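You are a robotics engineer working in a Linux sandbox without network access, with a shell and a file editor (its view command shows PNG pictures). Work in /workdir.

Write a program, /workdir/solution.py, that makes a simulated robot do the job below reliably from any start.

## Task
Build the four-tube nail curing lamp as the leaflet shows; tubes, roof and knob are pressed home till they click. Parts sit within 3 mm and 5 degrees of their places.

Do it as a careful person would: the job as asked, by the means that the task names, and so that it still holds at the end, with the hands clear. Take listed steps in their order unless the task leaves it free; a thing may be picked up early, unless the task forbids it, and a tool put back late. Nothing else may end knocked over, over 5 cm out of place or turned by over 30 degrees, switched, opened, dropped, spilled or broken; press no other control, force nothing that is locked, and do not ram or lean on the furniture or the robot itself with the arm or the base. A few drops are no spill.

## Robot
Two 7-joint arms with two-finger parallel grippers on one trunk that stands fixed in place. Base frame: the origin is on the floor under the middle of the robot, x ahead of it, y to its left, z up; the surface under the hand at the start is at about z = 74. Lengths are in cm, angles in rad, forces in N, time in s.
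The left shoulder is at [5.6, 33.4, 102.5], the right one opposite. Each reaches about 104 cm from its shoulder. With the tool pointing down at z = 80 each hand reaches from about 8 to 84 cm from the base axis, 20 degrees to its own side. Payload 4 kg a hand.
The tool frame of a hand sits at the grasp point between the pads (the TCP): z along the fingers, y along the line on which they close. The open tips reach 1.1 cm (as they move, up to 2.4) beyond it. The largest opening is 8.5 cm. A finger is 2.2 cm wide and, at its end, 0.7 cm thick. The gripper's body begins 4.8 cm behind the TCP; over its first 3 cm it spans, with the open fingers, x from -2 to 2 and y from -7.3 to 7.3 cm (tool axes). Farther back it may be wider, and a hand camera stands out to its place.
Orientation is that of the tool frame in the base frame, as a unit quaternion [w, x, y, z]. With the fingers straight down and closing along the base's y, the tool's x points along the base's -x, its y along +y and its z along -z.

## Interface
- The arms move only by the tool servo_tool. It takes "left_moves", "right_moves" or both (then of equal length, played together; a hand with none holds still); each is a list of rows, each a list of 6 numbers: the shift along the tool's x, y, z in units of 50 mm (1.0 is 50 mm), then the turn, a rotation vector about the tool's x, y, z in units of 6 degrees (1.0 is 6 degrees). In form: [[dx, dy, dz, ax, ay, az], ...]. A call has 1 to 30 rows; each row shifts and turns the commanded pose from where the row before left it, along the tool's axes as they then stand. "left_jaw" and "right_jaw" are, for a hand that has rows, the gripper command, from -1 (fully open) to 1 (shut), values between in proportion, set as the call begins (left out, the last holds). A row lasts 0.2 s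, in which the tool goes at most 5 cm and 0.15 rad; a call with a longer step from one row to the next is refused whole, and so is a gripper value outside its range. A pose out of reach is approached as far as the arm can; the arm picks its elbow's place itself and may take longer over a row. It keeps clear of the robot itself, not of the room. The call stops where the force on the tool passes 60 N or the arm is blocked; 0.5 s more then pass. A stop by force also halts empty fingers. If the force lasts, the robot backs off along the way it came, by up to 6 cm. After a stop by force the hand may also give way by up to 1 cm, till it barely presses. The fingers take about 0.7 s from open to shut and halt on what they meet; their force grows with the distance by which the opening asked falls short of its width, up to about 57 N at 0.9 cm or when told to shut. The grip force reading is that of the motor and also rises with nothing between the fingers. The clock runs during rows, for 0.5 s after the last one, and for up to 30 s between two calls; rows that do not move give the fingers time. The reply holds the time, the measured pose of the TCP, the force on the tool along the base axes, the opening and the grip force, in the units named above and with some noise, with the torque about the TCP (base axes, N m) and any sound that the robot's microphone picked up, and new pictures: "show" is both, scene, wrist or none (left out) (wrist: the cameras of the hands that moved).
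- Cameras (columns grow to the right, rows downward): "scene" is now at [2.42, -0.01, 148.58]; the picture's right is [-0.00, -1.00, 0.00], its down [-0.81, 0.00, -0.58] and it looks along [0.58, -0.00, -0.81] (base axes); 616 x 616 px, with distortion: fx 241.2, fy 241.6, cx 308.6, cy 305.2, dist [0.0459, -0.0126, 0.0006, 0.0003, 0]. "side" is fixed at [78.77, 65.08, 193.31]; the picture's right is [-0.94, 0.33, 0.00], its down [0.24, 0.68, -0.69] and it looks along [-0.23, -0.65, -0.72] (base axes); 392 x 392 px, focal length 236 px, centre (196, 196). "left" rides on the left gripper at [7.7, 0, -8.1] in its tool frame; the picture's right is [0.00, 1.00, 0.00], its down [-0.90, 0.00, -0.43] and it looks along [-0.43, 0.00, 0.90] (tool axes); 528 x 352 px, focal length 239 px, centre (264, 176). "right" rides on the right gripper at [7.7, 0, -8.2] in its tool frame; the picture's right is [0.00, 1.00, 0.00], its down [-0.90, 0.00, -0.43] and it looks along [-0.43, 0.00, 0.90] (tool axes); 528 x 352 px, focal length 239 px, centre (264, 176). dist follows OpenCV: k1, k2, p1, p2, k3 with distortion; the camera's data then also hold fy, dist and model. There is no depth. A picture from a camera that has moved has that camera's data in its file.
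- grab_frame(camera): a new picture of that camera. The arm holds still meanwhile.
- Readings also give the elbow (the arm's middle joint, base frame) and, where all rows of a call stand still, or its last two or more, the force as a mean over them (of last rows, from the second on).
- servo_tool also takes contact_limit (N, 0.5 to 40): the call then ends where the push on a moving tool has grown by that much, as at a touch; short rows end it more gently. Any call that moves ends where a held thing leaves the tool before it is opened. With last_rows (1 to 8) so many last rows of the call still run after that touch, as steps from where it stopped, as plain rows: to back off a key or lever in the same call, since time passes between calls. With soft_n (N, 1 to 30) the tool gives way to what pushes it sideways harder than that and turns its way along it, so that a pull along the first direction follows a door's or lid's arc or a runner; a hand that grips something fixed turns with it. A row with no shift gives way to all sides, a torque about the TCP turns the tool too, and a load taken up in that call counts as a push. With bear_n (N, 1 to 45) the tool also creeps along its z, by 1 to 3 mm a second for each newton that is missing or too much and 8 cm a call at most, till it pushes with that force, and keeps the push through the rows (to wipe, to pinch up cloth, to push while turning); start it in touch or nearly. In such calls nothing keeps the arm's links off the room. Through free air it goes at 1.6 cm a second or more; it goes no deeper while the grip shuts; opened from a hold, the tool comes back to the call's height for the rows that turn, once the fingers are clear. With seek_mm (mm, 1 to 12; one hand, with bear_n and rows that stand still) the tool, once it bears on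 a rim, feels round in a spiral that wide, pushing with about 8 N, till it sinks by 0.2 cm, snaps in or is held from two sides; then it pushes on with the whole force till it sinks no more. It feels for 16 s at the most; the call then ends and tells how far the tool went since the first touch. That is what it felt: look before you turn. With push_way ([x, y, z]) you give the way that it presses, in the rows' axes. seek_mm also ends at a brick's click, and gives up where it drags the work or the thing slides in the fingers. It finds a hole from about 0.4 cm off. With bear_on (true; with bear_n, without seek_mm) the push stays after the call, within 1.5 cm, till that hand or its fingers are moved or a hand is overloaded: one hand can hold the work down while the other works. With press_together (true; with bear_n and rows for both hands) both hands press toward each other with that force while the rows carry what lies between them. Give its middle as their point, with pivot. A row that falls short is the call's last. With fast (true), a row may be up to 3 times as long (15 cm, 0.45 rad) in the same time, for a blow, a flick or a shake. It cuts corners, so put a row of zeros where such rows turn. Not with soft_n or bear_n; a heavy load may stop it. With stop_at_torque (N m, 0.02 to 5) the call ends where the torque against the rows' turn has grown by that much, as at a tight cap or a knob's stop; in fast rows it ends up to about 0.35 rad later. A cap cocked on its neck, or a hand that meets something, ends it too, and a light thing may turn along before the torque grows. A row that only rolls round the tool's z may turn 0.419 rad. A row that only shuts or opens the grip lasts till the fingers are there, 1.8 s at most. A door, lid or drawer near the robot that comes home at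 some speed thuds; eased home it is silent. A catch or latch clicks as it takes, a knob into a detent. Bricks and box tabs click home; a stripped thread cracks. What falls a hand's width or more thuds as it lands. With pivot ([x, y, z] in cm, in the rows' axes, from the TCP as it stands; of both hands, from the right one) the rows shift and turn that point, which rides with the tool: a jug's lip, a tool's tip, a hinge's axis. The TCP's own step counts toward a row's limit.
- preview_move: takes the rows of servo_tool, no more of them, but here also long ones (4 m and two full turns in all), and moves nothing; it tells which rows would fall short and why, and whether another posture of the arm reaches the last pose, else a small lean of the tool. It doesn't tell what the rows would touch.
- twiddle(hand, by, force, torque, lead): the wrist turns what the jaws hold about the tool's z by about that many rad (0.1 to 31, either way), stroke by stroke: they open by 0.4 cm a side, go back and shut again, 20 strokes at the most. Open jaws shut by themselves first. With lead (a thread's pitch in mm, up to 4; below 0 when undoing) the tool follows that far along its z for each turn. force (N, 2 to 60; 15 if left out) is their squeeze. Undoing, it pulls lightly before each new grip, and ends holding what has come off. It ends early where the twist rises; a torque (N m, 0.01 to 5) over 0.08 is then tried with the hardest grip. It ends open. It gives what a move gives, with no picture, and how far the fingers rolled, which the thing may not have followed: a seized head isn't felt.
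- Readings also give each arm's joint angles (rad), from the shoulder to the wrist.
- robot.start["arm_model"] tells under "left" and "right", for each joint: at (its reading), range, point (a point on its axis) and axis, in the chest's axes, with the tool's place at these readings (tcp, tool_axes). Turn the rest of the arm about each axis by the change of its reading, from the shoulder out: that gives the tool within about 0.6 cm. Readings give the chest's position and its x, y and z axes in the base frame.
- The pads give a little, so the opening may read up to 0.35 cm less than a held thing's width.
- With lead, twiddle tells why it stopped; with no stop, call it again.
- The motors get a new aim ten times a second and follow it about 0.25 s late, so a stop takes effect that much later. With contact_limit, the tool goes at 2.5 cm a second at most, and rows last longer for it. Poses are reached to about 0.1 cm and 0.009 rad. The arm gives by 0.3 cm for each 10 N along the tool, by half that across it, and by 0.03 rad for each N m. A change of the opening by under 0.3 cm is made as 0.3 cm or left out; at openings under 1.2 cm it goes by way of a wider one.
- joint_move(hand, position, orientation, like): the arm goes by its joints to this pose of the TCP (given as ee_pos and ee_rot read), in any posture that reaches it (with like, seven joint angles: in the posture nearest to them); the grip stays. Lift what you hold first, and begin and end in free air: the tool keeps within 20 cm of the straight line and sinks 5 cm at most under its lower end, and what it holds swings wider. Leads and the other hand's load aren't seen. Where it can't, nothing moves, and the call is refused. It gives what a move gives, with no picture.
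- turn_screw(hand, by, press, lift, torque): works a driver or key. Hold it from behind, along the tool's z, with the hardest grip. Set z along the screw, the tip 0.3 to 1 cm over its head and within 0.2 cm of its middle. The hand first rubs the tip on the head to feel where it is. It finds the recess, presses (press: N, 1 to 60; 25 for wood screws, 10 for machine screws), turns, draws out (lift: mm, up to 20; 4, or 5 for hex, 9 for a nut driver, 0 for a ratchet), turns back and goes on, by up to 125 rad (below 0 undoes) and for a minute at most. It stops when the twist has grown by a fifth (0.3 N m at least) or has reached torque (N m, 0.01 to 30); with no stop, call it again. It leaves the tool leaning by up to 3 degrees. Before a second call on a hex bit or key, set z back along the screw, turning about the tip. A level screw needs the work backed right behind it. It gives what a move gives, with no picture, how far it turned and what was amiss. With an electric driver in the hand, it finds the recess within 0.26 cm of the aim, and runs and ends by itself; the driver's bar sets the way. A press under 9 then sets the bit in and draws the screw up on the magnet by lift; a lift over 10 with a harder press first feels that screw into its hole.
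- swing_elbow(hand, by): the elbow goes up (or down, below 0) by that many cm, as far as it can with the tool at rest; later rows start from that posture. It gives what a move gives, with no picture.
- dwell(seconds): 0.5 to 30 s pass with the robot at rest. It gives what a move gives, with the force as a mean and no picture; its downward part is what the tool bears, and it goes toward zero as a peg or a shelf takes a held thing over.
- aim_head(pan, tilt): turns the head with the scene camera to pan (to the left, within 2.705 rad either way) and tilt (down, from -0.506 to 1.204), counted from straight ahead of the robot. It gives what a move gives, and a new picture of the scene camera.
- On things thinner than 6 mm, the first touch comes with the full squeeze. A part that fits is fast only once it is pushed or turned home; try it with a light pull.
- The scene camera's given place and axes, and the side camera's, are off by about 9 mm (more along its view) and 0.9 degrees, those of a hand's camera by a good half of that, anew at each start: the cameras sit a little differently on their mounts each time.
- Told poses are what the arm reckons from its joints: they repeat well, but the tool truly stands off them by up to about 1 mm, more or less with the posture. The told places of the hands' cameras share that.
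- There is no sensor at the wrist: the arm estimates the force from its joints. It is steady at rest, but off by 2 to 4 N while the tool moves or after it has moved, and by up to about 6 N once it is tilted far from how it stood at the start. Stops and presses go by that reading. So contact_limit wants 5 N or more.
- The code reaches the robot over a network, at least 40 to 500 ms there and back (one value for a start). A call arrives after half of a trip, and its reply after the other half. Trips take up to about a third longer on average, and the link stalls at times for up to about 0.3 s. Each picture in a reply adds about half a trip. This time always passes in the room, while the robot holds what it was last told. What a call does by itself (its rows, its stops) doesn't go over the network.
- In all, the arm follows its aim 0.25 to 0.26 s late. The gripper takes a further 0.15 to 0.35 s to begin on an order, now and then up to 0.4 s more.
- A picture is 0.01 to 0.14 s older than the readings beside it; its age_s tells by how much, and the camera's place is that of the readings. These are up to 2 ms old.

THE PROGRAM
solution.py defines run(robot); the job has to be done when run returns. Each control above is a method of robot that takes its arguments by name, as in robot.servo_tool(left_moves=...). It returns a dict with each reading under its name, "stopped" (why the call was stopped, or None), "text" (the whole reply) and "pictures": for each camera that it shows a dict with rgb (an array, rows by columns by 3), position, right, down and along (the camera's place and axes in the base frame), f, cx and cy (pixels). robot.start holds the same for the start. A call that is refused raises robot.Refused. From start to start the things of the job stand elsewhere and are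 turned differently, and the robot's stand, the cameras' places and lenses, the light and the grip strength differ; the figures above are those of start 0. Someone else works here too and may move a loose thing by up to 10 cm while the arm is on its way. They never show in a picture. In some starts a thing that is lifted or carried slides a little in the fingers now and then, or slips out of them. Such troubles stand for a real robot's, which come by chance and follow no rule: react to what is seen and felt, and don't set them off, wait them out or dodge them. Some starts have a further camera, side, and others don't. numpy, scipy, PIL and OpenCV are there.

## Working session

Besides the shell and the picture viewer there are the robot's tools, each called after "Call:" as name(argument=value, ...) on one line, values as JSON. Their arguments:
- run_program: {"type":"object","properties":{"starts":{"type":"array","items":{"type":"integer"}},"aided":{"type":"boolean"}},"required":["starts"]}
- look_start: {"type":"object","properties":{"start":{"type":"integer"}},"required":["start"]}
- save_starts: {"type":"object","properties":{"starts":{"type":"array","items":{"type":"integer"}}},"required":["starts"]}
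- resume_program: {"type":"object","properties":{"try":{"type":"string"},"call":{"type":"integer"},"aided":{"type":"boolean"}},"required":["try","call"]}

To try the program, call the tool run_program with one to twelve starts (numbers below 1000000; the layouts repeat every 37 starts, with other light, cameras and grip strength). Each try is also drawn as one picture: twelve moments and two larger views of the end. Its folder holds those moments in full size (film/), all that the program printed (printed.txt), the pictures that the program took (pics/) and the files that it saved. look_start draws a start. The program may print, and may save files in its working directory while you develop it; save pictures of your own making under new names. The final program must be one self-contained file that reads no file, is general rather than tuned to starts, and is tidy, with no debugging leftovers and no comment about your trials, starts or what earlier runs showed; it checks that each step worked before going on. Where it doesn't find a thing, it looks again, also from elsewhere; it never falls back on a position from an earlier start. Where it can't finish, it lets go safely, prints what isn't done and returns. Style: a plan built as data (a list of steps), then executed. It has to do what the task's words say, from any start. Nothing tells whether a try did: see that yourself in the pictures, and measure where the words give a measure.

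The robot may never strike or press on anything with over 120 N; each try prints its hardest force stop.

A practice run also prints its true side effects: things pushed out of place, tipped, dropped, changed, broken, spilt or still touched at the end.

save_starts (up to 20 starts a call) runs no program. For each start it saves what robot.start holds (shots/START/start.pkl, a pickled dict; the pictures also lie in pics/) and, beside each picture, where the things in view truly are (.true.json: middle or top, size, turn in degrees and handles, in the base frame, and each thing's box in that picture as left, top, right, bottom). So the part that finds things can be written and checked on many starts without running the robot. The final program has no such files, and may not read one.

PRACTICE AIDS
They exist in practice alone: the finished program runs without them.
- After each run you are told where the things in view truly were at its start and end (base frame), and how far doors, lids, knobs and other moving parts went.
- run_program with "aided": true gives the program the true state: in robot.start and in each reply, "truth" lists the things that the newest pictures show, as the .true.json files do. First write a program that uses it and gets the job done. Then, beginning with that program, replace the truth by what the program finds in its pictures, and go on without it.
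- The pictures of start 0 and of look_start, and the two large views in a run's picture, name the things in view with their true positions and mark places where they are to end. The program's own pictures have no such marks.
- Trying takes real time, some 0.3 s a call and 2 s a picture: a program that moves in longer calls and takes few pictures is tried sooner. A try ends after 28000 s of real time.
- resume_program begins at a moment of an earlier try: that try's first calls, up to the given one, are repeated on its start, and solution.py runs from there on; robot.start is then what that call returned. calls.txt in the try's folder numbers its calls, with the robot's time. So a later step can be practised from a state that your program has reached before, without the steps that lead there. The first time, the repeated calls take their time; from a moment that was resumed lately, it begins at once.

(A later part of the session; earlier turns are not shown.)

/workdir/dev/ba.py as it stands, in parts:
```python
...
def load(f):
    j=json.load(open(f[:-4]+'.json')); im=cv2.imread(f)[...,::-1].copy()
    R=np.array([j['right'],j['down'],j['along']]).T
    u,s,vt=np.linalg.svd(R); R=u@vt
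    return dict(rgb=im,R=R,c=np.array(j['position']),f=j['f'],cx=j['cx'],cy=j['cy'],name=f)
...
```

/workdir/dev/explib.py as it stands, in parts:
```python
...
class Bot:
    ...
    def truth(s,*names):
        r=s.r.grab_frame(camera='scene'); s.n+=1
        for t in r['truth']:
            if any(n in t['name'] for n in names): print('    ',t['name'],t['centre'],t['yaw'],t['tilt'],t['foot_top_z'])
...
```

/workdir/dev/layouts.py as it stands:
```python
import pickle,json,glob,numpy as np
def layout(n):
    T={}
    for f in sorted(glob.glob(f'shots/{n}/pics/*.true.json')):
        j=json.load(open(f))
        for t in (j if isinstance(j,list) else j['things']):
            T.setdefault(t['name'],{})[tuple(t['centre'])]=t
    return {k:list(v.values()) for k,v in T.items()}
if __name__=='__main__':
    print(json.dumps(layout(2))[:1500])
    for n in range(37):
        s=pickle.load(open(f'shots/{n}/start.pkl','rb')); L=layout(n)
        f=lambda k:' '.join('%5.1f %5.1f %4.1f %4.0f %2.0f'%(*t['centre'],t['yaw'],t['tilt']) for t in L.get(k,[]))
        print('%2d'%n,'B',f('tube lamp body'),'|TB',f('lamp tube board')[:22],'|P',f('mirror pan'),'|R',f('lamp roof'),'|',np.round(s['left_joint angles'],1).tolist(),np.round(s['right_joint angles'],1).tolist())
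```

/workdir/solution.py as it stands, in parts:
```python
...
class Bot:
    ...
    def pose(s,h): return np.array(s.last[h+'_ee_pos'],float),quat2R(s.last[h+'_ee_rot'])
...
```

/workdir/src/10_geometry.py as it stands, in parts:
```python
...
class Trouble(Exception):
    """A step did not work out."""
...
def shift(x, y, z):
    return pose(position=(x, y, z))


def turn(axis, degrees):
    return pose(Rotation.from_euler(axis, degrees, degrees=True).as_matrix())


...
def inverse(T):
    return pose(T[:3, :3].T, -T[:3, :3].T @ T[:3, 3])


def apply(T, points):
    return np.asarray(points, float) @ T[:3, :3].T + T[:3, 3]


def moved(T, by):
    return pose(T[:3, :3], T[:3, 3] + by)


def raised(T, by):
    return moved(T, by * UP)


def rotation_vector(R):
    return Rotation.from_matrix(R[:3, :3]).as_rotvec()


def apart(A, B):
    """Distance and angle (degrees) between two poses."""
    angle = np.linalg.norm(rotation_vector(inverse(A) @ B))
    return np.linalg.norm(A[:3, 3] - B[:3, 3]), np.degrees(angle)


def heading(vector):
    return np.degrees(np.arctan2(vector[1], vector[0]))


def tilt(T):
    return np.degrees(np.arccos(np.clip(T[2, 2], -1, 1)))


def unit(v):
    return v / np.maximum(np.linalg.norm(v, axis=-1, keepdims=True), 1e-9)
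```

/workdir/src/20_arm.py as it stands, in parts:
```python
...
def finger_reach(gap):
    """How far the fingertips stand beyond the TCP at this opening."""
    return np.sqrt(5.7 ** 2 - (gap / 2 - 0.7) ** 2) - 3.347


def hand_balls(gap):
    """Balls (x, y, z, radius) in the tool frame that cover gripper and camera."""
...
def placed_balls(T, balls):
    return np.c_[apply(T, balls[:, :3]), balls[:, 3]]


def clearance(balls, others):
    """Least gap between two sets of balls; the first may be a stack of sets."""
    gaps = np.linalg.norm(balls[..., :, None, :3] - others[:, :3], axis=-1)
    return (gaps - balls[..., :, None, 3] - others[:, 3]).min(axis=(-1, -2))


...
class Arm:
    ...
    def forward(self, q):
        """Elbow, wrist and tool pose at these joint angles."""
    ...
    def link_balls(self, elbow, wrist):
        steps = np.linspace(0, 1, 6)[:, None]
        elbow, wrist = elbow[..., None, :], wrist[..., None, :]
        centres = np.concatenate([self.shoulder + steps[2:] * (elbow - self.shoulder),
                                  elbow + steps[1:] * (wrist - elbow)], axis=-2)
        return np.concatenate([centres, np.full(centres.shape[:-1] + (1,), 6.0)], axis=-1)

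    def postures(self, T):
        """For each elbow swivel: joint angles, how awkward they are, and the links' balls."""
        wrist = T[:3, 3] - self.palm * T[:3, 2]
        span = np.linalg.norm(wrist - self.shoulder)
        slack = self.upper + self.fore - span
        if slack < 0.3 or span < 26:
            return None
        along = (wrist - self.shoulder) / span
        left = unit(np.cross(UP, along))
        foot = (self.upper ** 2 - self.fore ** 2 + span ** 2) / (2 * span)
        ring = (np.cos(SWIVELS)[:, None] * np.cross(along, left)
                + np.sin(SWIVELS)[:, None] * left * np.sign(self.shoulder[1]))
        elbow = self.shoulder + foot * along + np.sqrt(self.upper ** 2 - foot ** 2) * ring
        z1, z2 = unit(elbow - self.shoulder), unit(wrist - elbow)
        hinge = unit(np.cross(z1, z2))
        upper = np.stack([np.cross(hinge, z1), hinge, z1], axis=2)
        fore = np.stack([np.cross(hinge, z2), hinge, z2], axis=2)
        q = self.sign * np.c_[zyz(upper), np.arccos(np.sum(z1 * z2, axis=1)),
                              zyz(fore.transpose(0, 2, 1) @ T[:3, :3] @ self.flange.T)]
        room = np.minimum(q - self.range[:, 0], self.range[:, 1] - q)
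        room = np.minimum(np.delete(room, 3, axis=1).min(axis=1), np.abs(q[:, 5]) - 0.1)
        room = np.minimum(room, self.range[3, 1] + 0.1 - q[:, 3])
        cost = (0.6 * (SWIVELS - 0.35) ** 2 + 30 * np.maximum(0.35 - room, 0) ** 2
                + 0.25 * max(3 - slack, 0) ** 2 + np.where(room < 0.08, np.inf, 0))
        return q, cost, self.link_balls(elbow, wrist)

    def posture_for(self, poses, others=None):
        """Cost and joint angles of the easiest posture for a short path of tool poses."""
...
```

```bash
cd /workdir; cat > src/30_hand.py <<'E'

class Hand:
    """One arm with its gripper and camera. Both hands share one dict of readings."""

    def __init__(self, robot, name, readings):
        self.robot, self.name, self.readings = robot, name, readings
        self.arm = Arm(robot.start["arm_model"][name], np.array(robot.start["chest position"]))
        self.other = None
        self.mount = inverse(self.tool) @ told_camera(robot.start["pictures"][name])
        self.told_mount = self.mount.copy()

    @property
    def tool(self):
        w, x, y, z = self.readings[self.name + "_ee_rot"]
        return pose(Rotation.from_quat([x, y, z, w]).as_matrix(), self.readings[self.name + "_ee_pos"])

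    @property
    def gap(self):
        return self.readings[self.name + "_finger_gap"]

    @property
    def force(self):
        return np.array(self.readings[self.name + "_ft_force"])

    @property
    def joints(self):
        return np.array(self.readings[self.name + "_joint angles"])

    def balls(self):
        elbow, wrist, _ = self.arm.forward(self.joints)
        return np.r_[self.arm.link_balls(elbow, wrist), placed_balls(self.tool, hand_balls(self.gap))]

    def servo(self, rows, gap=None, **options):
        if gap is not None:
            options[self.name + "_jaw"] = float(np.clip(1 - 2 * gap / FULL_GAP, -1, 1))
        for first in range(0, len(rows), 30):
            reply = self.robot.servo_tool(**{self.name + "_moves": rows[first:first + 30]}, **options)
            self.readings.update(reply)
            if reply["stopped"] or "out of reach" in reply["text"]:
                break
        return reply

    def move(self, target, stride=4.0, rest=0, **options):
        """Go straight to a tool pose, by rows of at most `stride`."""
        here = self.tool
        way = target[:3, 3] - here[:3, 3]
        spin = rotation_vector(inverse(here) @ target)
        count = int(max(1, np.ceil(np.linalg.norm(way) / stride), np.ceil(np.linalg.norm(spin) / 0.12)))
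        R, rows = here[:3, :3], []
        for _ in range(count):
            rows.append([*(R.T @ way / count / 5).tolist(), *(np.degrees(spin) / count / 6).tolist()])
            R = R @ cv2.Rodrigues(spin / count)[0]
        return self.servo(rows + [[0.0] * 6] * rest, **options)

    def move_by(self, way, **options):
        return self.move(moved(self.tool, way), **options)

    def rest(self, rows=3, **options):
        return self.servo([[0.0] * 6] * rows, **options)

    def swing(self, target, joints):
        x, y, z, w = Rotation.from_matrix(target[:3, :3]).as_quat().tolist()
        reply = self.robot.joint_move(hand=self.name, position=target[:3, 3].tolist(),
                                      orientation=[w, x, y, z], like=joints.tolist())
        self.readings.update(reply)
        return reply


def told_camera(picture):
    axes = np.array([picture["right"], picture["down"], picture["along"]]).T
    return pose(Rotation.from_matrix(axes).as_matrix(), picture["position"])

E
cat > dev/rec.py <<'E'

import pickle, time
class Recorder:
    """Development only: logs every call."""
    def __init__(self, robot):
        self._r = robot; self.start = robot.start; self.Refused = robot.Refused; self.log = []
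        self.add('start', {}, robot.start)
    def add(self, name, kw, reply):
        r = {k: v for k, v in reply.items() if k != 'pictures'}
        r['pictures'] = {c: {k: v for k, v in p.items() if k != 'rgb'} for c, p in reply.get('pictures', {}).items()}
        self.log.append((name, kw, r))
    def note(self, *a): self.log.append(('note', a, {}))
    def save(self): pickle.dump(self.log, open('log.pkl', 'wb'))
    def __getattr__(self, name):
        f = getattr(self._r, name)
        def call(**kw):
            try: reply = f(**kw)
            except self.Refused as e:
                self.log.append((name, kw, {'refused': str(e)})); raise
            self.add(name, kw, reply); return reply
        return call
E
cat > dev/x1.py <<'E'
def down(yaw, lean=0):
    return turn('z', yaw) @ turn('y', -lean) @ pose(np.diag([-1., 1, -1]))
def run(robot):
    robot = Recorder(robot)
    rd = dict(robot.start)
    L, R = Hand(robot, 'left', rd), Hand(robot, 'right', rd)
    def go(h, T):
        c, q = h.arm.posture_for([T]); t = rd['t']
        try: r = h.swing(T, q)
        except robot.Refused as e: print('refused', e); return
        print(h.name[0], round(rd['t'] - t, 1), 's', np.round(apart(h.tool, T), 2), np.round(q, 2), np.round(h.joints - q, 2), r['stopped'], [l for l in r['text'].split('\n') if not l.startswith(('t:', 'left', 'right', 'chest'))])
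    try:
        go(R, moved(down(0), [40, -40, 105]))
        go(L, L.tool)
        go(L, moved(down(0), [40, 35, 110]))
        go(L, moved(down(0, 20), [55, 35, 92]))
        go(L, moved(down(0, 20), [55, -8, 92]))
        go(L, moved(down(180, 10), [45, -5, 92]))
        go(L, moved(down(90, 0), [60, 35, 92]))
        go(L, moved(down(-90, 0), [60, 35, 92]))
        for x in (76, 77, 78, 79, 80):
            T = moved(down(-90, 0), [x, 30, 84]); L.move(moved(T, [0, 0, 6])); r = L.move(T)
            print(x, np.linalg.norm(T[:3, 3] - L.arm.palm * T[:3, 2] - L.arm.shoulder).round(2), np.round(apart(L.tool, T), 2), L.joints, r['stopped'], r['text'][-200:].replace('\n', '|'))
        L.move_by([-5, 0, 10]); print(L.tool[:3, 3])
    finally: robot.save()
E
cat src/10*.py src/20*.py src/30*.py dev/rec.py dev/x1.py > solution.py
```

```text
(no output)
```

Call:
run_program(starts=[2])

```text
start 2: the program ran to its end; ended at 65 s after 19 calls; force stops 0; side effects: none; picture: runs/010_start2/film.png
truly, at the start (base frame, cm): tube lamp body middle [50.0, 2.0, 79.1], turned -90.0 degrees; mirror pan middle [43.8, -28.9, 76.3], turned -85.0 degrees; mirror side wall middle [61.0, 36.0, 78.6], turned -90.0 degrees; mirror side wall middle [66.0, 36.0, 78.6], turned -90.0 degrees; plug-in lamp tube middle [48.7, 42.0, 75.8], turned -90.0 degrees; plug-in lamp tube middle [48.7, 36.5, 75.8], turned -90.0 degrees; plug-in lamp tube middle [48.7, 31.0, 75.8], turned -90.0 degrees; plug-in lamp tube middle [48.7, 25.5, 75.8], turned -90.0 degrees; lamp roof middle [58.3, -27.8, 76.2], turned -85.0 degrees; timer knob middle [63.5, 22.5, 75.6], turned -90.0 degrees; lamp tube board middle [53.5, 31.5, 75.2], turned -90.0 degrees; lamp cover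 board middle [51.2, -28.3, 74.7], turned -85.0 degrees
truly, at the end (base frame, cm): tube lamp body middle [50.0, 2.0, 79.1], turned -90.0 degrees; mirror pan middle [43.8, -28.9, 76.3], turned -85.0 degrees; mirror side wall middle [61.0, 36.0, 78.6], turned -90.0 degrees; mirror side wall middle [66.0, 36.0, 78.6], turned -90.0 degrees; plug-in lamp tube middle [48.7, 42.0, 75.8], turned -90.0 degrees; plug-in lamp tube middle [48.7, 36.5, 75.8], turned -90.0 degrees; plug-in lamp tube middle [48.7, 31.0, 75.8], turned -90.0 degrees; plug-in lamp tube middle [48.7, 25.5, 75.8], turned -90.0 degrees; lamp roof middle [58.3, -27.8, 76.2], turned -85.0 degrees; timer knob middle [63.5, 22.5, 75.6], turned -90.0 degrees; lamp tube board middle [53.5, 31.5, 75.2], turned -90.0 degrees; tube lamp leaflet middle [84.6, 1.8, 87.3], turned -102.0 degrees; lamp cover board middle [51.2, -28.3, 74.7], turned -85.0 degrees; purple towel middle [53.4, -56.7, 76.2], its own corners [[53.4, -49.2, 74.3], [41.9, -58.8, 74.9], [63.4, -63.3, 74.3], [50.9, -49.5, 79.7]], 29% lying open
r 5.8 s [0.08 0.43] [-1.3   0.48 -1.62  1.74  0.49  1.45  2.75] [ 0.07  0.03  0.07 -0.03  0.03  0.01  0.  ] None []
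l 8.5 s [0.03 0.26] [-0.71  0.4  -1.22  1.46  0.37  1.54  2.65] [ 0.03  0.03  0.02 -0.02  0.03 -0.   -0.  ] None []
l 2.0 s [0.03 0.34] [-1.21  0.44 -1.7   1.62  0.44  1.59  2.65] [ 0.07  0.04  0.06 -0.03  0.03  0.   -0.01] None []
l 3.6 s [0.02 0.33] [-0.62  0.46 -0.78  1.93  0.61  0.6   2.63] [ 0.01  0.03 -0.   -0.02  0.04  0.01 -0.03] None []
l 3.8 s [0.04 0.32] [ 0.56  0.76 -0.49  1.29  0.71  1.04  1.91] [ 0.    0.02  0.   -0.01  0.01  0.   -0.01] None []
l 8.9 s [0.07 0.21] [ 0.48  0.79 -0.47  1.16  0.2   1.37 -0.9 ] [ 0.02  0.    0.05 -0.01 -0.03 -0.01  0.03] None []
l 7.2 s [0.07 0.16] [-0.32  0.7  -0.52  1.35  0.35  1.19  1.34] [ 0.01  0.01  0.01 -0.01 -0.   -0.    0.  ] None []
l 9.8 s [0.06 0.2 ] [-0.32  0.7  -0.52  1.35  0.35  1.19 -1.8 ] [ 0.01  0.01  0.02 -0.01 -0.01 -0.01  0.01] None []
76 71.18 [0.12 0.54] [-0.04   1.21  -0.403  0.49   0.379  1.484 -1.71 ] None ight_elbow: [11.49, -52.41, 139.4]|left joints allow a turn about the tool's z of: [4.887, -1.396]|chest position: [-0.01, 0.01, 102.48]|chest axes: [[1.0, 0.0, 0.0], [0.0, 1.0, 0.0], [0.0, 0.0, 1.0]]
77 72.16 [0.19 0.23] [-0.019  1.253 -0.379  0.386  0.356  1.529 -1.693] None right_elbow: [11.5, -52.41, 139.5]|left joints allow a turn about the tool's z of: [4.712, -1.396]|chest position: [-0.01, 0.01, 102.48]|chest axes: [[1.0, 0.0, 0.0], [0.0, 1.0, 0.0], [0.0, 0.0, 1.0]]
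78 73.14 [0.05 0.18] [ 0.021  1.325 -0.248  0.188  0.243  1.634 -1.639] None right_elbow: [11.5, -52.41, 139.5]|left joints allow a turn about the tool's z of: [4.712, -1.396]|chest position: [-0.01, 0.01, 102.48]|chest axes: [[1.0, 0.0, 0.0], [0.0, 1.0, 0.0], [0.0, 0.0, 1.0]]
79 74.13 [1.16 0.49] [ 0.037  1.382 -0.239  0.019  0.239  1.733 -1.613] None right_elbow: [11.5, -52.41, 139.5]|left joints allow a turn about the tool's z of: [4.538, -1.396]|chest position: [-0.01, 0.01, 102.48]|chest axes: [[1.0, 0.0, 0.0], [0.0, 1.0, 0.0], [0.0, 0.0, 1.0]]
80 75.11 [2.05 0.92] [ 0.037  1.375 -0.239  0.021  0.236  1.731 -1.613] None right_elbow: [11.5, -52.41, 139.5]|left joints allow a turn about the tool's z of: [4.538, -1.396]|chest position: [-0.01, 0.01, 102.48]|chest axes: [[1.0, 0.0, 0.0], [0.0, 1.0, 0.0], [0.0, 0.0, 1.0]]
[73.59 30.08 95.41]
```

```bash
cd /workdir; cat > src/40_parts.py <<'E'

# ---------------------------------------------------------------- the lamp and its parts
# The body's frame lies under the middle of its base plate, y towards the socket housing.
# Every part's frame is parallel to it once the part is in its place.

FLOOR, HOUSING_FACE, HOUSING_BACK, HOUSING_TOP = 1.1, 5.0, 10.5, 9.2
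SHAFT = (7.0, 7.75)


@dataclass
class Grip:
    """A way to hold a part: the tool's pose in the part's frame."""
    tool: np.ndarray
    width: float
    opening: float
    cost: float
    twist: float = 0.0  # degrees by which the jaws may stand askew while they take the part


def grip(spot, facing, lean, width, opening, cost=0.0, twist=0.0):
    """Fingertips reach down to `spot`; the camera stands towards `facing`, and the wrist leans that way."""
    lift = 1.1 * abs(np.sin(np.radians(lean)))
    tool = (raised(shift(*spot), lift) @ turn("z", facing) @ turn("y", lean) @ turn("x", 180)
            @ shift(0, 0, -finger_reach(width)))
    return Grip(tool, width, opening, cost + 0.1 * twist ** 2, twist)


GRIPS = {
    "pan": [grip((0, -6.5, 0.45), facing, lean, 0.4, 2.6, (lean / 10) ** 2)
            for facing in (0, 180) for lean in (-15, 0, 15)],
    "tube": [grip((0, 5.1, -0.8), -90, lean, 3.2, 4.3, ((lean - 20) / 12) ** 2)
             for lean in (5, 10, 15, 20, 25, 30, 35)],
    "wall": [grip((0, 0, 5.6), facing, lean, 0.4, 2.2, (lean / 20) ** 2, twist)
             for facing in (90, -90) for lean in (-30, -20, -10, 0, 10, 20, 25)
             for twist in (0, -4, 4, -7, 7)],
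    "roof": [grip((0, 0, 1.4), facing, lean, 1.4, 4.0, (lean / 10) ** 2, twist)
             for facing in (0, 180) for lean in (-20, -10, 0, 10, 20) for twist in (0, -4, 4)]
            + [grip((0, 0, 1.4), facing, lean, 7.0, FULL_GAP, 2 + (lean / 10) ** 2)
               for facing in (90, -90) for lean in (-20, -10, 0, 10, 20)],
    "knob": [grip((0, 0, 0.25), facing, lean, 2.2, 4.5, (lean / 14) ** 2 + 0.3 * (lean < 0))
             for facing in range(0, 360, 15) for lean in (-25, -15, 0, 10, 20, 25, 30)],
}

# Turns about the upright that leave a part looking the same.
SYMMETRY = {"pan": (0,), "tube": (0,), "wall": (0, 180), "roof": (0, 180), "knob": range(0, 360, 15)}

# From above its place a part comes down to this point (body frame, from its place) and then goes straight in.
LEAD_IN = {"pan": (0, -0.6, 2.5), "tube": (0, -2.3, 0), "wall": (0, 0, 2.0),
           "roof": (0, -0.1, 2.0), "knob": (0, 0, 2.0)}


@dataclass
class Step:
    name: str
    kind: str
    seat: np.ndarray


PLAN = [
    Step("mirror pan", "pan", shift(0, -1.7, FLOOR)),
    Step("lower left tube", "tube", shift(-8.1, -1.55, 5.2)),
    Step("lower right tube", "tube", shift(8.1, -1.55, 5.2)),
    Step("upper left tube", "tube", shift(-2.7, -1.55, 7.2)),
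    Step("upper right tube", "tube", shift(2.7, -1.55, 7.2)),
    Step("left wall", "wall", shift(-11.2, -2.6, FLOOR)),
    Step("right wall", "wall", shift(11.2, -2.6, FLOOR)),
    Step("roof", "roof", shift(0, -2.1, 8.0)),
    Step("timer knob", "knob", shift(*SHAFT, HOUSING_TOP)),
]

E
cat > src/50_choose.py <<'E'

# ---------------------------------------------------------------- choosing hands, grips and postures

HOVER = 9.0


def room_clearance(balls, body):
    """Least gap to the table and to the leaflet, which leans back behind the lamp."""
    x, y, z = (balls[..., :3] - body[:3, 3]).T
    radius = balls[..., 3].T
    slope = (17 + 0.55 * z - x) / np.hypot(1, 0.55)
    leaflet = np.max([slope, np.abs(y) - 26, z - 28], axis=0)
    return (np.minimum(leaflet, z + 1.5) - radius).min(axis=0)


def housing_clearance(balls, body):
    centre = np.array([0, (HOUSING_FACE + HOUSING_BACK) / 2, 0])
    half = np.array([12.2, (HOUSING_BACK - HOUSING_FACE) / 2, HOUSING_TOP])
    local = apply(inverse(body), balls[:, :3])
    box = np.linalg.norm(np.maximum(np.abs(local - centre) - half, 0), axis=1)
    shaft = np.linalg.norm(local - (*SHAFT, HOUSING_TOP + 0.5), axis=1) - 0.7
    return (np.minimum(box, shaft) - balls[:, 3]).min()


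@dataclass
class Choice:
    cost: float
    hand: Hand
    grip: Grip
    spin: np.ndarray  # which of its like ways round the part goes in
    take_joints: np.ndarray
    seat_joints: np.ndarray
    hold: np.ndarray = None  # the other hand's pose on the housing, in the body's frame
    hold_joints: np.ndarray = None


def taking_pose(part, grip):
    tip = shift(0, 0, finger_reach(grip.width))
    return part @ grip.tool @ tip @ turn("x", grip.twist) @ inverse(tip)


def seating_path(body, step, tool_in_part):
    seated = step.seat @ tool_in_part
    before = moved(seated, LEAD_IN[step.kind])
    return [body @ T for T in (raised(before, 6), before, seated)]


def station_cost(hand, poses, gap, body):
    cost, joints = hand.arm.posture_for(poses)
    if np.isfinite(cost):
        room = room_clearance(placed_balls(poses[-1], hand_balls(gap)), body)
        cost += 2 * max(-room, 0) ** 2
    return cost, joints


HOLDS = [(shift(x, 8.3, HOUSING_TOP) @ turn("z", way) @ turn("y", lean) @ turn("z", facing - way)
          @ turn("x", 180) @ shift(0, 0, -finger_reach(0) - 0.9 * np.sin(np.radians(lean))),
          (lean / 40) ** 2 + (x / 5) ** 2)
         for x in (-4, 0, 3) for lean in (0, 15, 30, 45)
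         for way in (range(0, 360, 30) if lean else (0,)) for facing in range(0, 360, 45)]


def hold_options(hand, body):
    """Ways for a hand to press on top of the housing."""
    options = []
    for hold, cost in HOLDS:
        T = body @ hold
        more, _ = station_cost(hand, [raised(T, 5), T], 0, body)
        balls = placed_balls(T, hand_balls(0))
        if np.isfinite(more) and housing_clearance(balls[8:], body) > 1.5:
            options.append((cost + more, hold, np.r_[balls, placed_balls(raised(T, 5), hand_balls(0))]))
    return options


def add_hold(choice, path, body, options):
    """Complete a choice with the way to hold the body down that leaves most room."""
    worker, holder = choice.hand, choice.hand.other
    swept = [placed_balls(T, hand_balls(choice.grip.opening)) for T in path]
    swept.append(worker.arm.link_balls(*worker.arm.forward(choice.seat_joints)[:2]))
    swept = np.concatenate(swept)
    if not options:
        choice.cost = np.inf
        return
    gaps = clearance(np.array([option[2] for option in options]), swept)
    costs = np.array([option[0] for option in options]) + 0.8 * np.maximum(3 - gaps, 0) ** 2
    costs[gaps < 0.5] = np.inf
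    best = np.inf
    for index in np.argsort(costs)[:12]:
        T = body @ options[index][1]
        cost, joints = holder.arm.posture_for([raised(T, 5), T], swept)
        if cost + costs[index] < best:
            best, choice.hold, choice.hold_joints = cost + costs[index], options[index][1], joints
    choice.cost += best


def choose(hands, step, part, body):
    """The hand and grip with which this part is best taken and put in its place."""
    choices = []
    for hand in hands:
        holds, seats = None, {}
        for grip in GRIPS[step.kind]:
            take = taking_pose(part, grip)
            cost, take_joints = station_cost(hand, [raised(take, HOVER), take], grip.opening, body)
            if not np.isfinite(cost):
                continue
            for angle in SYMMETRY[step.kind]:
                spin = turn("z", angle)
                path = seating_path(body, step, spin @ grip.tool)
                key = np.round(path[-1], 2).__add__(0.0).tobytes()
                if key not in seats:
                    seats[key] = station_cost(hand, path, grip.opening, body)
                more, seat_joints = seats[key]
                if not np.isfinite(more):
                    continue
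                roll = 0.05 * abs(seat_joints[6] - take_joints[6])
                choice = Choice(grip.cost + cost + more + roll, hand, grip, spin, take_joints, seat_joints)
                if step.kind == "tube":
                    holds = hold_options(hand.other, body) if holds is None else holds
                    add_hold(choice, path, body, holds)
                choices.append(choice)
    best = min(choices, key=lambda choice: choice.cost, default=None)
    if best is None or not np.isfinite(best.cost):
        raise Trouble("no hand reaches both the part and its place")
    return best

E
cat > dev/truth.py <<'E'

def true_pose(t):
    """Development only: part frame from a truth entry (tilt ignored)."""
    n = t['name']; c = np.array(t['centre'], float); yaw = t['yaw']
    if n == 'tube lamp body': return 'body', shift(c[0], c[1], t['foot_top_z'][0]) @ turn('z', yaw)
    if n == 'mirror pan': return 'pan', shift(*c) @ turn('z', yaw) @ shift(0, 0, -0.8)
    if n == 'plug-in lamp tube': return 'tube', shift(*c) @ turn('z', yaw)
    if n == 'mirror side wall': return 'wall', shift(c[0], c[1], sum(t['foot_top_z']) / 2 - 3.85) @ turn('z', yaw + 90)
    if n == 'lamp roof': return 'roof', shift(*c) @ turn('z', yaw) @ shift(0, 0, -1.4)
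    if n == 'timer knob': return 'knob', shift(*c) @ turn('z', yaw) @ shift(0, 0, -0.8)
    return None, None
def true_poses(things):
    out = {}
    for t in things:
        k, T = true_pose(t)
        if k: out.setdefault(k, []).append(T)
    return out
E
cat > dev/plan_all.py <<'E'
import sys,glob,pickle,time; sys.path.insert(0,'dev')
exec(''.join(open(f).read() for f in sorted(glob.glob('src/[1-5]*.py'))+['dev/truth.py']))
from layouts import layout
class Rb: pass
for n in (map(int,sys.argv[1:]) if sys.argv[1:] else range(37)):
    rb=Rb(); rb.start=pickle.load(open(f'shots/{n}/start.pkl','rb')); rd=dict(rb.start)
    L,R=Hand(rb,'left',rd),Hand(rb,'right',rd); L.other,R.other=R,L
    W=true_poses([t for v in layout(n).values() for t in v]); body=W['body'][0]
    out=[]; t0=time.time()
    for st in PLAN:
        c=[]
        for i,p in enumerate(W.get(st.kind,[])):
            try: c.append((choose([L,R],st,p,body),i))
            except Trouble: pass
            if st.kind=='tube' and c: break
        if not c: out.append(st.kind[0]+':NONE' if W.get(st.kind) else '?'); continue
        ch,i=min(c,key=lambda a:a[0].cost); W[st.kind].pop(i)
        lean=np.degrees(np.arcsin(ch.grip.tool[2,0]))
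        out.append('%s:%s%.0f%s=%.1f'%(st.kind[0],ch.hand.name[0],-lean,'/%d'%ch.grip.twist if ch.grip.twist else '',ch.cost)+('h%.0f'%(180-tilt(ch.hold)) if ch.hold is not None else ''))
    print(n,'%.0f'%heading(body[:,0]),' '.join(out),'%.0fs'%(time.time()-t0),flush=True)
E
python3 dev/plan_all.py 0 1 2 3 7 19 23 25 30 36
```

```text
0 93 p:r-0=0.1 t:l20=0.6h15 t:l20=0.2h0 t:l20=0.3h15 t:l20=0.3h15 w:l-0=0.0 w:l-0=0.0 r:r-0=2.0 k:l20=22.6 8s
1 -90 p:r-0=0.1 t:l20=0.2h15 t:l30=1.4h30 t:l20=0.6h15 t:l25=1.1h30 w:l-0=0.1 w:l-10=1.6 r:r-10=1.0 k:l10=0.5 3s
2 -90 p:r-0=0.0 t:l20=0.1h0 t:l20=0.6h15 t:l20=0.2h15 t:r20=0.2h15 w:l-0=0.0 w:l-0=0.0 r:r-0=0.0 k:l-0=0.0 6s
3 -90 p:r-0=0.0 t:l20=0.3h15 t:l30=1.8h30 t:l20=0.6h15 t:l25=1.1h30 w:l-0=1.3 w:NONE r:r-0=0.0 k:l-15=1.7 3s
7 89 p:r-0=0.3 t:r25=0.4h15 t:l20=0.2h0 t:r20=0.3h15 t:l15=0.5h15 w:l-20=1.0 w:l-0=0.1 r:r-0=0.0 k:l-0=0.0 8s
19 176 p:l-0=0.1 t:l20=0.3h0 t:l20=0.2h0 t:l20=0.4h15 t:l20=0.4h15 w:l-0=0.0 w:l-0/-4=1.9 r:r-0=0.1 k:l10=1.9 4s
23 -90 p:r-0=0.0 t:l20=0.2h15 t:l35=3.5h15 t:l20=0.6h30 t:l25=1.1h30 w:l-10=1.7 w:NONE r:r-0=0.1 k:l-25=3.6 3s
25 92 p:r-0=0.0 t:r25=0.5h15 t:l15=0.5h15 t:r20=0.3h15 t:r20=0.7h30 w:l25=2.0 w:l10=1.9 r:r-0=0.0 k:l10=0.5 5s
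30 -90 p:r-0=0.1 t:l20=0.1h0 t:r20=0.1h15 t:l20=0.1h15 t:r20=0.2h15 w:l-0=0.1 w:l-10=0.3 r:r-0=0.0 k:r-0=0.2 12s
36 177 p:r-0=0.1 t:l20=0.2h0 t:l20=0.2h0 t:l20=0.3h15 t:l20=0.3h15 w:l10=0.4 w:l-0=0.0 r:r-0=0.0 k:l-0=0.0 8s
```

```bash
cd /workdir; python3 - <<'E'
import re
s=open('src/20_arm.py').read()
s=s.replace('''    def postures(self, T):''','''    def eased(self, T):
        """The pose drawn in towards the shoulder until the arm has some stretch left."""
        out = T[:3, 3] - self.palm * T[:3, 2] - self.shoulder
        allowed = np.sqrt(max((self.upper + self.fore - 2.5) ** 2 - out[2] ** 2, 0))
        out[2] = 0
        return moved(T, -unit(out) * np.clip(np.linalg.norm(out) - allowed, 0, 6))

    def postures(self, T):''')
open('src/20_arm.py','w').write(s)
s=open('src/50_choose.py').read()
s=s.replace('''def room_clearance(balls, body):
    """Least gap to the table and to the leaflet, which leans back behind the lamp."""
    x, y, z = (balls[..., :3] - body[:3, 3]).T
    radius = balls[..., 3].T
    slope = (17 + 0.55 * z - x) / np.hypot(1, 0.55)
    leaflet = np.max([slope, np.abs(y) - 26, z - 28], axis=0)
    return (np.minimum(leaflet, z + 1.5) - radius).min(axis=0)
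''','''def room_clearance(T, gap, body):
    """A hand's least gap to the table and to the leaflet, which leans back behind the work."""
    balls = placed_balls(T, hand_balls(gap))
    x, y, z = (balls[:, :3] - body[:3, 3]).T
    foot = max(17, x[0] + 5)
    slope = (foot + 0.55 * z - x) / np.hypot(1, 0.55)
    leaflet = np.max([slope, np.abs(y) - 26, z - 28], axis=0)
    return (np.minimum(leaflet, z + 1.5) - balls[:, 3]).min()
''')
s=s.replace("room = room_clearance(placed_balls(poses[-1], hand_balls(gap)), body)\n        cost += 2 * max(-room, 0) ** 2","cost += 2 * max(-room_clearance(poses[-1], gap, body), 0) ** 2")
s=s.replace('''def taking_pose(part, grip):
    tip = shift(0, 0, finger_reach(grip.width))
    return part @ grip.tool @ tip @ turn("x", grip.twist) @ inverse(tip)


def seating_path(body, step, tool_in_part):
    seated = step.seat @ tool_in_part
    before = moved(seated, LEAD_IN[step.kind])
    return [body @ T for T in (raised(before, 6), before, seated)]
''','''def taking_path(hand, part, grip):
    """Tool poses: hovering over the part, just above it, and gripping it."""
    tip = shift(0, 0, finger_reach(grip.width))
    T = part @ grip.tool @ tip @ turn("x", grip.twist) @ inverse(tip)
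    return [hand.arm.eased(raised(T, HOVER)), raised(T, 3), T]


def seating_path(hand, body, step, tool_in_part):
    """Tool poses: hovering over the lamp, just short of the part's place, and with the part in it."""
    seated = step.seat @ tool_in_part
    before = body @ moved(seated, LEAD_IN[step.kind])
    return [hand.arm.eased(raised(before, RISE[step.kind])), before, body @ seated]
''')
s=s.replace('''            take = taking_pose(part, grip)
            cost, take_joints = station_cost(hand, [raised(take, HOVER), take], grip.opening, body)''','''            cost, take_joints = station_cost(hand, taking_path(hand, part, grip), grip.opening, body)''')
s=s.replace("seating_path(body, step, spin","seating_path(hand, body, step, spin")
open('src/50_choose.py','w').write(s)
s=open('src/40_parts.py').read()
s=s.replace('''           "roof": (0, -0.1, 2.0), "knob": (0, 0, 2.0)}
''','''           "roof": (0, -0.1, 2.0), "knob": (0, 0, 2.0)}
RISE = {"pan": 9, "tube": 8, "wall": 9, "roof": 3, "knob": 3}
''')
s=s.replace("for twist in (0, -4, 4, -7, 7)]","for twist in (0, -3, 3, -6, 6, -8, 8)]")
open('src/40_parts.py','w').write(s)
E
python3 dev/plan_all.py
```

```text
0 93 p:r-0=0.1 t:l20=0.6h15 t:l20=0.2h0 t:l20=0.3h15 t:l20=0.3h15 w:l-0=0.0 w:l-0=0.0 r:r-0=0.0 k:l-0=0.0 9s
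1 -90 p:r-0=0.1 t:l20=0.2h15 t:l30=1.4h30 t:l20=0.6h15 t:l25=1.1h30 w:l-0=0.1 w:l-10=0.5 r:r-10=1.0 k:l-0=0.5 4s
2 -90 p:r-0=0.0 t:l20=0.1h0 t:l25=0.5h15 t:l20=0.2h15 t:r20=0.1h15 w:l-0=0.0 w:l-0=0.0 r:r-0=0.0 k:l-0=0.0 9s
3 -90 p:r-0=0.0 t:l20=0.3h15 t:l30=1.8h30 t:l25=0.7h15 t:l25=1.1h30 w:l-0=0.2 w:l-0/-6=5.3 r:r-0=0.0 k:l-15=1.5 4s
4 -90 p:r-0=0.1 t:l20=0.2h15 t:r20=0.1h15 t:l20=0.2h15 t:r25=0.3h15 w:l-0=0.1 w:l-10=0.5 r:r-0=0.0 k:r10=0.5 8s
5 -90 p:r-0=0.1 t:l20=0.2h0 t:r25=0.5h15 t:l20=0.2h15 t:r25=0.3h15 w:l-0=0.1 w:l-0=0.1 r:r-0=0.0 k:l10=0.6 7s
6 -90 p:r-0=0.1 t:l20=0.2h15 t:l25=1.6h15 t:l25=0.3h15 t:l30=1.0h15 w:l-0=0.1 w:l-0=0.3 r:r-0=0.0 k:l10=0.5 4s
7 89 p:r-0=0.3 t:r20=0.3h15 t:l20=0.2h0 t:r20=0.3h15 t:l15=0.5h15 w:l10=0.4 w:l-0=0.1 r:r-0=0.0 k:l-0=0.0 11s
8 -90 p:r-0=0.0 t:l20=0.2h15 t:r35=1.8h15 t:l25=0.3h15 t:r20=0.6h30 w:l-0=0.1 w:l-10=0.6 r:r-0=0.0 k:l-15=1.6 6s
9 -90 p:r-0=0.1 t:l20=0.1h0 t:l20=1.1h15 t:l20=0.2h15 t:r20=0.1h15 w:l-0=0.0 w:l-0=0.0 r:r-0=0.0 k:l-0=0.0 9s
10 -90 p:r-0=0.0 t:l20=0.2h15 t:r35=1.8h15 t:l25=0.3h15 t:r20=0.6h30 w:l-0=0.1 w:l-10=0.6 r:r-0=0.0 k:l-15=1.6 6s
11 -90 p:l-0=0.0 t:l20=0.2h15 t:l25=1.1h15 t:l25=0.3h15 t:l25=0.7h15 w:l-0=0.0 w:l-0=0.0 r:r-0=0.0 k:l-0=0.0 5s
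12 -90 p:r-0=0.1 t:l20=0.2h15 t:l35=3.7h15 t:l20=0.6h30 t:l25=1.1h30 w:l-10=0.8 w:l-20/6=6.6 r:r-0=0.0 k:l25=3.3 3s
13 -90 p:r-0=0.0 t:l20=0.2h15 t:r35=1.8h15 t:l25=0.3h15 t:r20=0.6h30 w:l-0=0.1 w:l-10=0.6 r:r-0=0.0 k:l-15=1.6 5s
14 -174 p:r-0=0.1 t:l20=0.2h0 t:l20=0.3h0 t:l20=0.4h15 t:l20=0.4h15 w:l-0=0.0 w:l-0=0.0 r:r-0=0.0 k:l-0=0.0 7s
15 -90 p:r-0=0.1 t:l20=0.1h0 t:r30=0.8h0 t:l20=0.2h15 t:r20=0.1h15 w:l-0=0.0 w:l-0=0.0 r:r-0=0.0 k:l-0=0.0 8s
16 -90 p:l-0=0.0 t:l20=0.1h0 t:l25=0.6h15 t:l20=0.2h15 t:l25=0.3h15 w:l-0=0.0 w:l-0=0.0 r:r-0=0.0 k:l-0=0.0 4s
17 -90 p:r-0=0.1 t:l20=0.1h0 t:l20=1.1h15 t:l20=0.2h15 t:r20=0.1h15 w:l-0=0.0 w:l-0=0.0 r:r-0=0.0 k:l-0=0.0 7s
18 -90 p:l-0=0.0 t:l20=0.2h15 t:l30=1.4h30 t:l20=0.6h15 t:l25=1.1h30 w:l-0=0.1 w:l-10=0.5 r:r-0=0.0 k:l-0=0.5 3s
19 176 p:l-0=0.1 t:l20=0.3h0 t:l20=0.3h0 t:l20=0.4h15 t:l20=0.4h15 w:l-0=0.0 w:l-10=0.7 r:r-0=0.0 k:l-0=0.0 4s
20 85 p:r-0=0.1 t:l20=1.5h15 t:l20=0.3h15 t:r20=0.3h15 t:l20=0.3h15 w:l-0=0.0 w:l-0=0.1 r:r-0=0.0 k:l-0=0.0 8s
21 -90 p:r-0=0.0 t:l20=0.2h0 t:l25=1.0h15 t:l20=0.2h15 t:r25=0.4h15 w:l-0=0.0 w:l-0=0.0 r:r-0=0.0 k:l-0=0.1 6s
22 -90 p:r-0=0.3 t:l20=0.1h0 t:r20=0.1h0 t:l20=0.1h15 t:r20=0.1h15 w:l-0=0.0 w:l-0=0.0 r:r-0=0.0 k:l10=0.5 8s
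23 -90 p:r-0=0.0 t:l20=0.2h15 t:l35=3.7h15 t:l20=0.6h30 t:l25=1.1h30 w:l-0=0.5 w:l-20/6=6.0 r:r-0=0.1 k:l25=3.3 4s
24 -90 p:r-0=0.0 t:l20=0.2h15 t:l35=3.7h15 t:l20=0.6h30 t:l25=1.1h30 w:l-0=0.4 w:l-20/6=6.0 r:r-0=0.0 k:l25=3.3 4s
25 92 p:r-0=0.0 t:r30=3.3h15 t:l15=0.5h15 t:r20=0.3h15 t:r15=0.9h30 w:l-20=1.7 w:l-10=0.7 r:r-0=0.0 k:l10=0.5 8s
26 -90 p:r-0=0.0 t:l20=0.1h0 t:l20=1.1h15 t:l20=0.2h15 t:r20=0.1h15 w:l-0=0.0 w:l-0=0.0 r:r-0=0.0 k:l-0=0.0 7s
27 177 p:r-0=0.1 t:l20=0.2h0 t:l20=0.2h0 t:l20=0.4h15 t:l20=0.4h15 w:l-0=0.1 w:l-0=0.0 r:r-0=0.1 k:l-0=0.0 6s
28 -179 p:r-0=0.0 t:l20=0.3h0 t:l20=0.3h0 t:l20=0.4h15 t:l20=0.4h15 w:l-0=0.1 w:l-0=0.3 r:r-0=0.1 k:l-0=0.0 5s
29 -90 p:r-0=0.1 t:l20=0.2h15 t:l30=1.8h15 t:l25=0.3h15 t:r25=0.3h15 w:l-0=0.1 w:l-0=0.4 r:r-0=0.0 k:l10=0.8 4s
30 -90 p:r-0=0.1 t:l20=0.1h0 t:r20=0.1h15 t:l20=0.1h15 t:r20=0.2h15 w:l-0=0.1 w:l-10=0.4 r:r-0=0.0 k:r-0=0.1 8s
31 86 p:r-0=0.0 t:l15=1.5h30 t:l20=0.3h15 t:r20=0.3h15 t:r20=0.3h15 w:l-0=0.3 w:l-0=0.1 r:r-0=0.0 k:l-0=0.0 7s
32 -90 p:r-0=0.0 t:l20=0.2h15 t:r35=1.8h15 t:l25=0.3h15 t:r20=0.6h30 w:l-0=0.1 w:l-10=0.6 r:r-0=0.0 k:l-15=1.6 4s
33 -90 p:r-0=0.1 t:l20=0.2h15 t:l35=3.7h15 t:l20=0.6h30 t:l25=1.1h30 w:l-0=0.4 w:l-20/6=6.0 r:r-0=0.0 k:l25=3.3 3s
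34 -90 p:l-0=0.0 t:l20=0.2h0 t:l25=1.0h15 t:l20=0.2h15 t:r25=0.4h15 w:l-0=0.0 w:l-0=0.0 r:r-0=0.0 k:l-0=0.1 4s
35 -90 p:r-0=0.1 t:l20=0.2h15 t:l35=3.7h15 t:l20=0.6h30 t:l25=1.1h30 w:l-0=0.5 w:l-20/6=6.0 r:r-0=0.1 k:l25=3.3 3s
36 177 p:r-0=0.1 t:l20=0.2h0 t:l20=0.2h0 t:l20=0.3h15 t:l20=0.3h15 w:l10=0.3 w:l-0=0.0 r:r-0=0.0 k:l-0=0.0 6s
```

```bash
cd /workdir; python3 - <<'E'
s=open('src/20_arm.py').read()
s=s.replace("np.linalg.norm(out) - allowed, 0, 6))","np.linalg.norm(out) - allowed, 0, 14))")
open('src/20_arm.py','w').write(s)
s=open('src/40_parts.py').read()
s=s.replace('''

@dataclass
class Grip:''','''
# Opposite corners of each part's bounding box.
BOUNDS = {"pan": ((-9.5, -6.7, 0), (9.5, 6.7, 1.6)), "tube": ((-1.6, -7.75, -1), (1.6, 7.75, 1)),
          "wall": ((-0.2, -7.25, 0), (0.2, 7.25, 7.7)), "roof": ((-11.9, -6.95, 0), (11.9, 6.95, 2.8)),
          "knob": ((-1.1, -1.1, 0), (1.1, 1.1, 1.6))}


def part_balls(kind):
    low, high = np.array(BOUNDS[kind])
    axes = [np.linspace(a, b, 2 + int((b - a) / 5)) for a, b in zip(low, high)]
    return np.array([(*point, 0.1) for point in itertools.product(*axes)])


@dataclass
class Grip:''')
open('src/40_parts.py','w').write(s)
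E
cat > src/60_travel.py <<'E'

# ---------------------------------------------------------------- getting about

TRAVEL_LEVEL = 13.0  # over the table; clears the finished lamp


def swing_clearance(hand, start, end, load, body):
    """Least gap to the work, the leaflet and the other arm along a move by the joints."""
    others, least = hand.other.balls(), np.inf
    own = np.r_[hand_balls(hand.gap), load]
    for share in np.linspace(0, 1, 21):
        elbow, wrist, T = hand.arm.forward(start + share * (end - start))
        balls = placed_balls(T, own)
        height = (balls[:, 2] - balls[:, 3]).min() - body[2, 3]
        least = min(least, height - TRAVEL_LEVEL + 3.5, room_clearance(T, hand.gap, body) + 2,
                    clearance(np.r_[balls, hand.arm.link_balls(elbow, wrist)], others))
    return least


def aloft(hand, T, load, body, extra=0.0):
    """The pose lifted until hand and load are over everything on the table."""
    balls = placed_balls(T, np.r_[hand_balls(hand.gap), load])
    lift = body[2, 3] + TRAVEL_LEVEL + extra - (balls[:, 2] - balls[:, 3]).min()
    return hand.arm.eased(raised(T, lift)) if lift > 0.3 else T


def nearest_posture(hand, T, like):
    options = hand.arm.postures(T)
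    if options is None or not np.isfinite(options[1]).any():
        return None
    q, cost, _ = options
    return q[np.argmin(np.abs(q - like).sum(axis=1) + np.where(np.isfinite(cost), 0, np.inf))]


def resting_pose(hand, body):
    side = np.sign(hand.arm.shoulder[1])
    return shift(38, 48 * side, body[2, 3] + 30) @ turn("z", 135) @ turn("x", 180)


def travel(hand, target, joints, body, load=np.empty((0, 4))):
    """Bring a hand to a pose in the given posture, over the work and round the other arm."""
    distance, angle = apart(hand.tool, target)
    if distance < 8 and angle < 30 and np.abs(joints - hand.joints).max() < 0.45:
        return hand.move(target)
    routes = []
    for detour, extra in itertools.product((False, True), (0, 3, 6, 10)):
        first, last = (aloft(hand, T, load, body, extra) for T in (hand.tool, target))
        stops = [(last, nearest_posture(hand, last, joints))]
        if detour:
            rest = moved(last, resting_pose(hand, body)[:3, 3] - last[:3, 3])
            stops.insert(0, (rest, nearest_posture(hand, rest, joints)))
        chain = [nearest_posture(hand, first, hand.joints)] + [q for _, q in stops]
        if any(q is None for q in chain):
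            continue
        room = min(swing_clearance(hand, a, b, load, body) for a, b in zip(chain, chain[1:]))
        routes.append((room, first, stops))
        if room > 2:
            break
    if not routes:
        raise Trouble(f"the {hand.name} hand finds no way there")
    _, first, stops = max(routes, key=lambda route: route[0])
    if apart(hand.tool, first)[0] > 0.3:
        hand.move(first)
    for stop in stops:
        hand.swing(*stop)
    return hand.move(target)


def go(hand, target, body):
    cost, joints = hand.arm.posture_for([target])
    if not np.isfinite(cost):
        raise Trouble(f"out of the {hand.name} hand's reach")
    return travel(hand, target, joints, body)


def park(hand, body):
    if apart(hand.tool, resting_pose(hand, body))[0] > 5:
        go(hand, resting_pose(hand, body), body)

E
cat > dev/x2.py <<'E'
def run(robot):
    robot = Recorder(robot); rd = dict(robot.start)
    L, R = Hand(robot, 'left', rd), Hand(robot, 'right', rd); L.other, R.other = R, L
    W = true_poses(robot.start['truth']); body = W['body'][0]
    def pic(h, *kinds):
        r = robot.grab_frame(camera=h.name); P = true_poses(r['truth'])
        for k in kinds:
            for T in P.get(k, []):
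                T = inverse(body) @ T
                if np.abs(T[:2, 3]).max() < 15: print('      ', len(robot.log), k, np.round(T[:3, 3], 2), round(heading(T[:, 0])), [t['tilt'] for t in r['truth'] if k in t['name']])
    def say(h, tag, ref=None):
        T = inverse(body) @ h.tool
        ex = [l[:60] for l in rd['text'].split('\n') if not l.startswith(('t:', 'left', 'right', 'chest'))]
        print(len(robot.log), tag, np.round(T[:3, 3] - (0 if ref is None else (inverse(body) @ ref)[:3, 3]), 2), 'F', np.round(h.force @ body[:3, :3], 1), 'g', h.gap, *ex)
    def fetch(step, part):
        c = choose([L, R], step, part, body); h = c.hand
        park(h.other, body)
        path = taking_path(h, part, c.grip)
        h.rest(1, gap=c.grip.opening)
        travel(h, path[0], c.take_joints, body); pic(h)
        h.move(path[1]); pic(h); h.move(path[2], stride=1); h.rest(gap=0); say(h, 'gripped', path[2]); pic(h)
        h.move(path[1], stride=1); h.move(path[0]); pic(h)
        path = seating_path(h, body, step, c.spin @ c.grip.tool)
        travel(h, path[0], c.seat_joints, body, placed_balls(inverse(c.grip.tool), part_balls(step.kind))); pic(h)
        h.move(path[1]); h.move(path[1]); say(h, 'before', path[1]); pic(h, step.kind)
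        return c, h, path
    try:
        for k, step in enumerate(PLAN[5:7]):
            c, h, path = fetch(step, sorted(W['wall'], key=lambda T: T[0, 3])[k])
            for off in ([(.35, 0, 0), (.2, 0, 0), (-.12, 0, 0), (0, 0, 1.5), (0, 0, 0)], [(0, -.4, 0), (0, -.2, 0), (0, .2, 0), (0, 0, 0)])[k]:
                T = body @ step.seat @ shift(off[0], off[1], 0) @ turn('z', off[2]) @ c.spin @ c.grip.tool
                h.move(raised(T, 2)); h.move(raised(T, 1.5)); h.move(raised(T, -.4), stride=.2, contact_limit=7); say(h, str(off), T); pic(h, 'wall')
            h.rest(6, bear_n=12, push_way=[0, 0, 1]); say(h, 'bear', T)
            h.rest(2); say(h, 'after', T)
            h.rest(gap=c.grip.opening); say(h, 'open', T); h.move(path[0]); pic(h, 'wall', 'body')
        for step in PLAN[7:]:
            c, h, path = fetch(step, W[step.kind][0])
            for off in ([(.3, 0), (0, -.3), (0, 0)] if step.kind == 'roof' else [(.35, 0), (0, .2), (0, 0)]):
                T = body @ step.seat @ shift(*off, 0) @ c.spin @ c.grip.tool
                h.move(raised(T, 2)); h.move(raised(T, 1.5)); h.move(raised(T, -.4), stride=.2, contact_limit=6); say(h, str(off), T); pic(h, step.kind)
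                if 'snap' in rd['text']: break
            for i in range(10):
                h.move_by([0, 0, -.15], rest=2); say(h, 'push', T)
                if 'heard' in rd['text']: break
            pic(h, step.kind, 'wall')
            h.move_by([0, 0, .15 * i]); h.rest(gap=c.grip.opening); h.move(raised(T, 9)); pic(h, step.kind, 'body')
    finally: robot.save()
E
cat src/[1-6]*.py dev/truth.py dev/rec.py dev/x2.py > solution.py
```

```text
(no output)
```

Call:
run_program(starts=[2], aided=true)

```text
start 2: the program crashed; ended at 22 s after 6 calls; force stops 0; side effects: none; picture: runs/011_start2/film.png
truly, at the start (base frame, cm): tube lamp body middle [50.0, 2.0, 79.1], turned -90.0 degrees; mirror pan middle [43.8, -28.9, 76.3], turned -85.0 degrees; mirror side wall middle [61.0, 36.0, 78.6], turned -90.0 degrees; mirror side wall middle [66.0, 36.0, 78.6], turned -90.0 degrees; plug-in lamp tube middle [48.7, 42.0, 75.8], turned -90.0 degrees; plug-in lamp tube middle [48.7, 36.5, 75.8], turned -90.0 degrees; plug-in lamp tube middle [48.7, 31.0, 75.8], turned -90.0 degrees; plug-in lamp tube middle [48.7, 25.5, 75.8], turned -90.0 degrees; lamp roof middle [58.3, -27.8, 76.2], turned -85.0 degrees; timer knob middle [63.5, 22.5, 75.6], turned -90.0 degrees; lamp tube board middle [53.5, 31.5, 75.2], turned -90.0 degrees; lamp cover board middle [51.2, -28.3, 74.7], turned -85.0 degrees
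truly, at the end (base frame, cm): tube lamp body middle [50.0, 2.0, 79.1], turned -90.0 degrees; mirror pan middle [43.8, -28.9, 76.3], turned -85.0 degrees; mirror side wall middle [61.0, 36.0, 78.6], turned -90.0 degrees; mirror side wall middle [66.0, 36.0, 78.6], turned -90.0 degrees; plug-in lamp tube middle [48.7, 42.0, 75.8], turned -90.0 degrees; plug-in lamp tube middle [48.7, 36.5, 75.8], turned -90.0 degrees; plug-in lamp tube middle [48.7, 31.0, 75.8], turned -90.0 degrees; plug-in lamp tube middle [48.7, 25.5, 75.8], turned -90.0 degrees; lamp roof middle [58.3, -27.8, 76.2], turned -85.0 degrees; timer knob middle [63.5, 22.5, 75.6], turned -90.0 degrees; lamp tube board middle [53.5, 31.5, 75.2], turned -90.0 degrees; purple towel middle [53.4, -56.7, 76.2], its own corners [[53.4, -49.2, 74.3], [41.9, -58.8, 74.9], [63.4, -63.3, 74.3], [50.9, -49.5, 79.7]], 29% lying open; lamp cover board middle [51.2, -28.3, 74.7], turned -85.0 degrees; tube lamp leaflet middle [84.6, 1.8, 87.3], turned -102.0 degrees
Traceback (most recent call last):
  File "solution.py", line 627, in run
    c, h, path = fetch(step, sorted(W['wall'], key=lambda T: T[0, 3])[k])
                 ~~~~~^^^^^^^^^^^^^^^^^^^^^^^^^^^^^^^^^^^^^^^^^^^^^^^^^^^
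  File "solution.py", line 618, in fetch
    travel(h, path[0], c.take_joints, body); pic(h)
                                             ~~~^^^
  File "solution.py", line 604, in pic
    r = robot.grab_frame(camera=h.name); P = true_poses(r['truth'])
                                             ~~~~~~~~~~^^^^^^^^^^^^
  File "solution.py", line 575, in true_poses
    k, T = true_pose(t)
           ~~~~~~~~~^^^
  File "solution.py", line 564, in true_pose
    n = t['name']; c = np.array(t['centre'], float); yaw = t['yaw']
                                                           ~^^^^^^^
KeyError: 'yaw'
```

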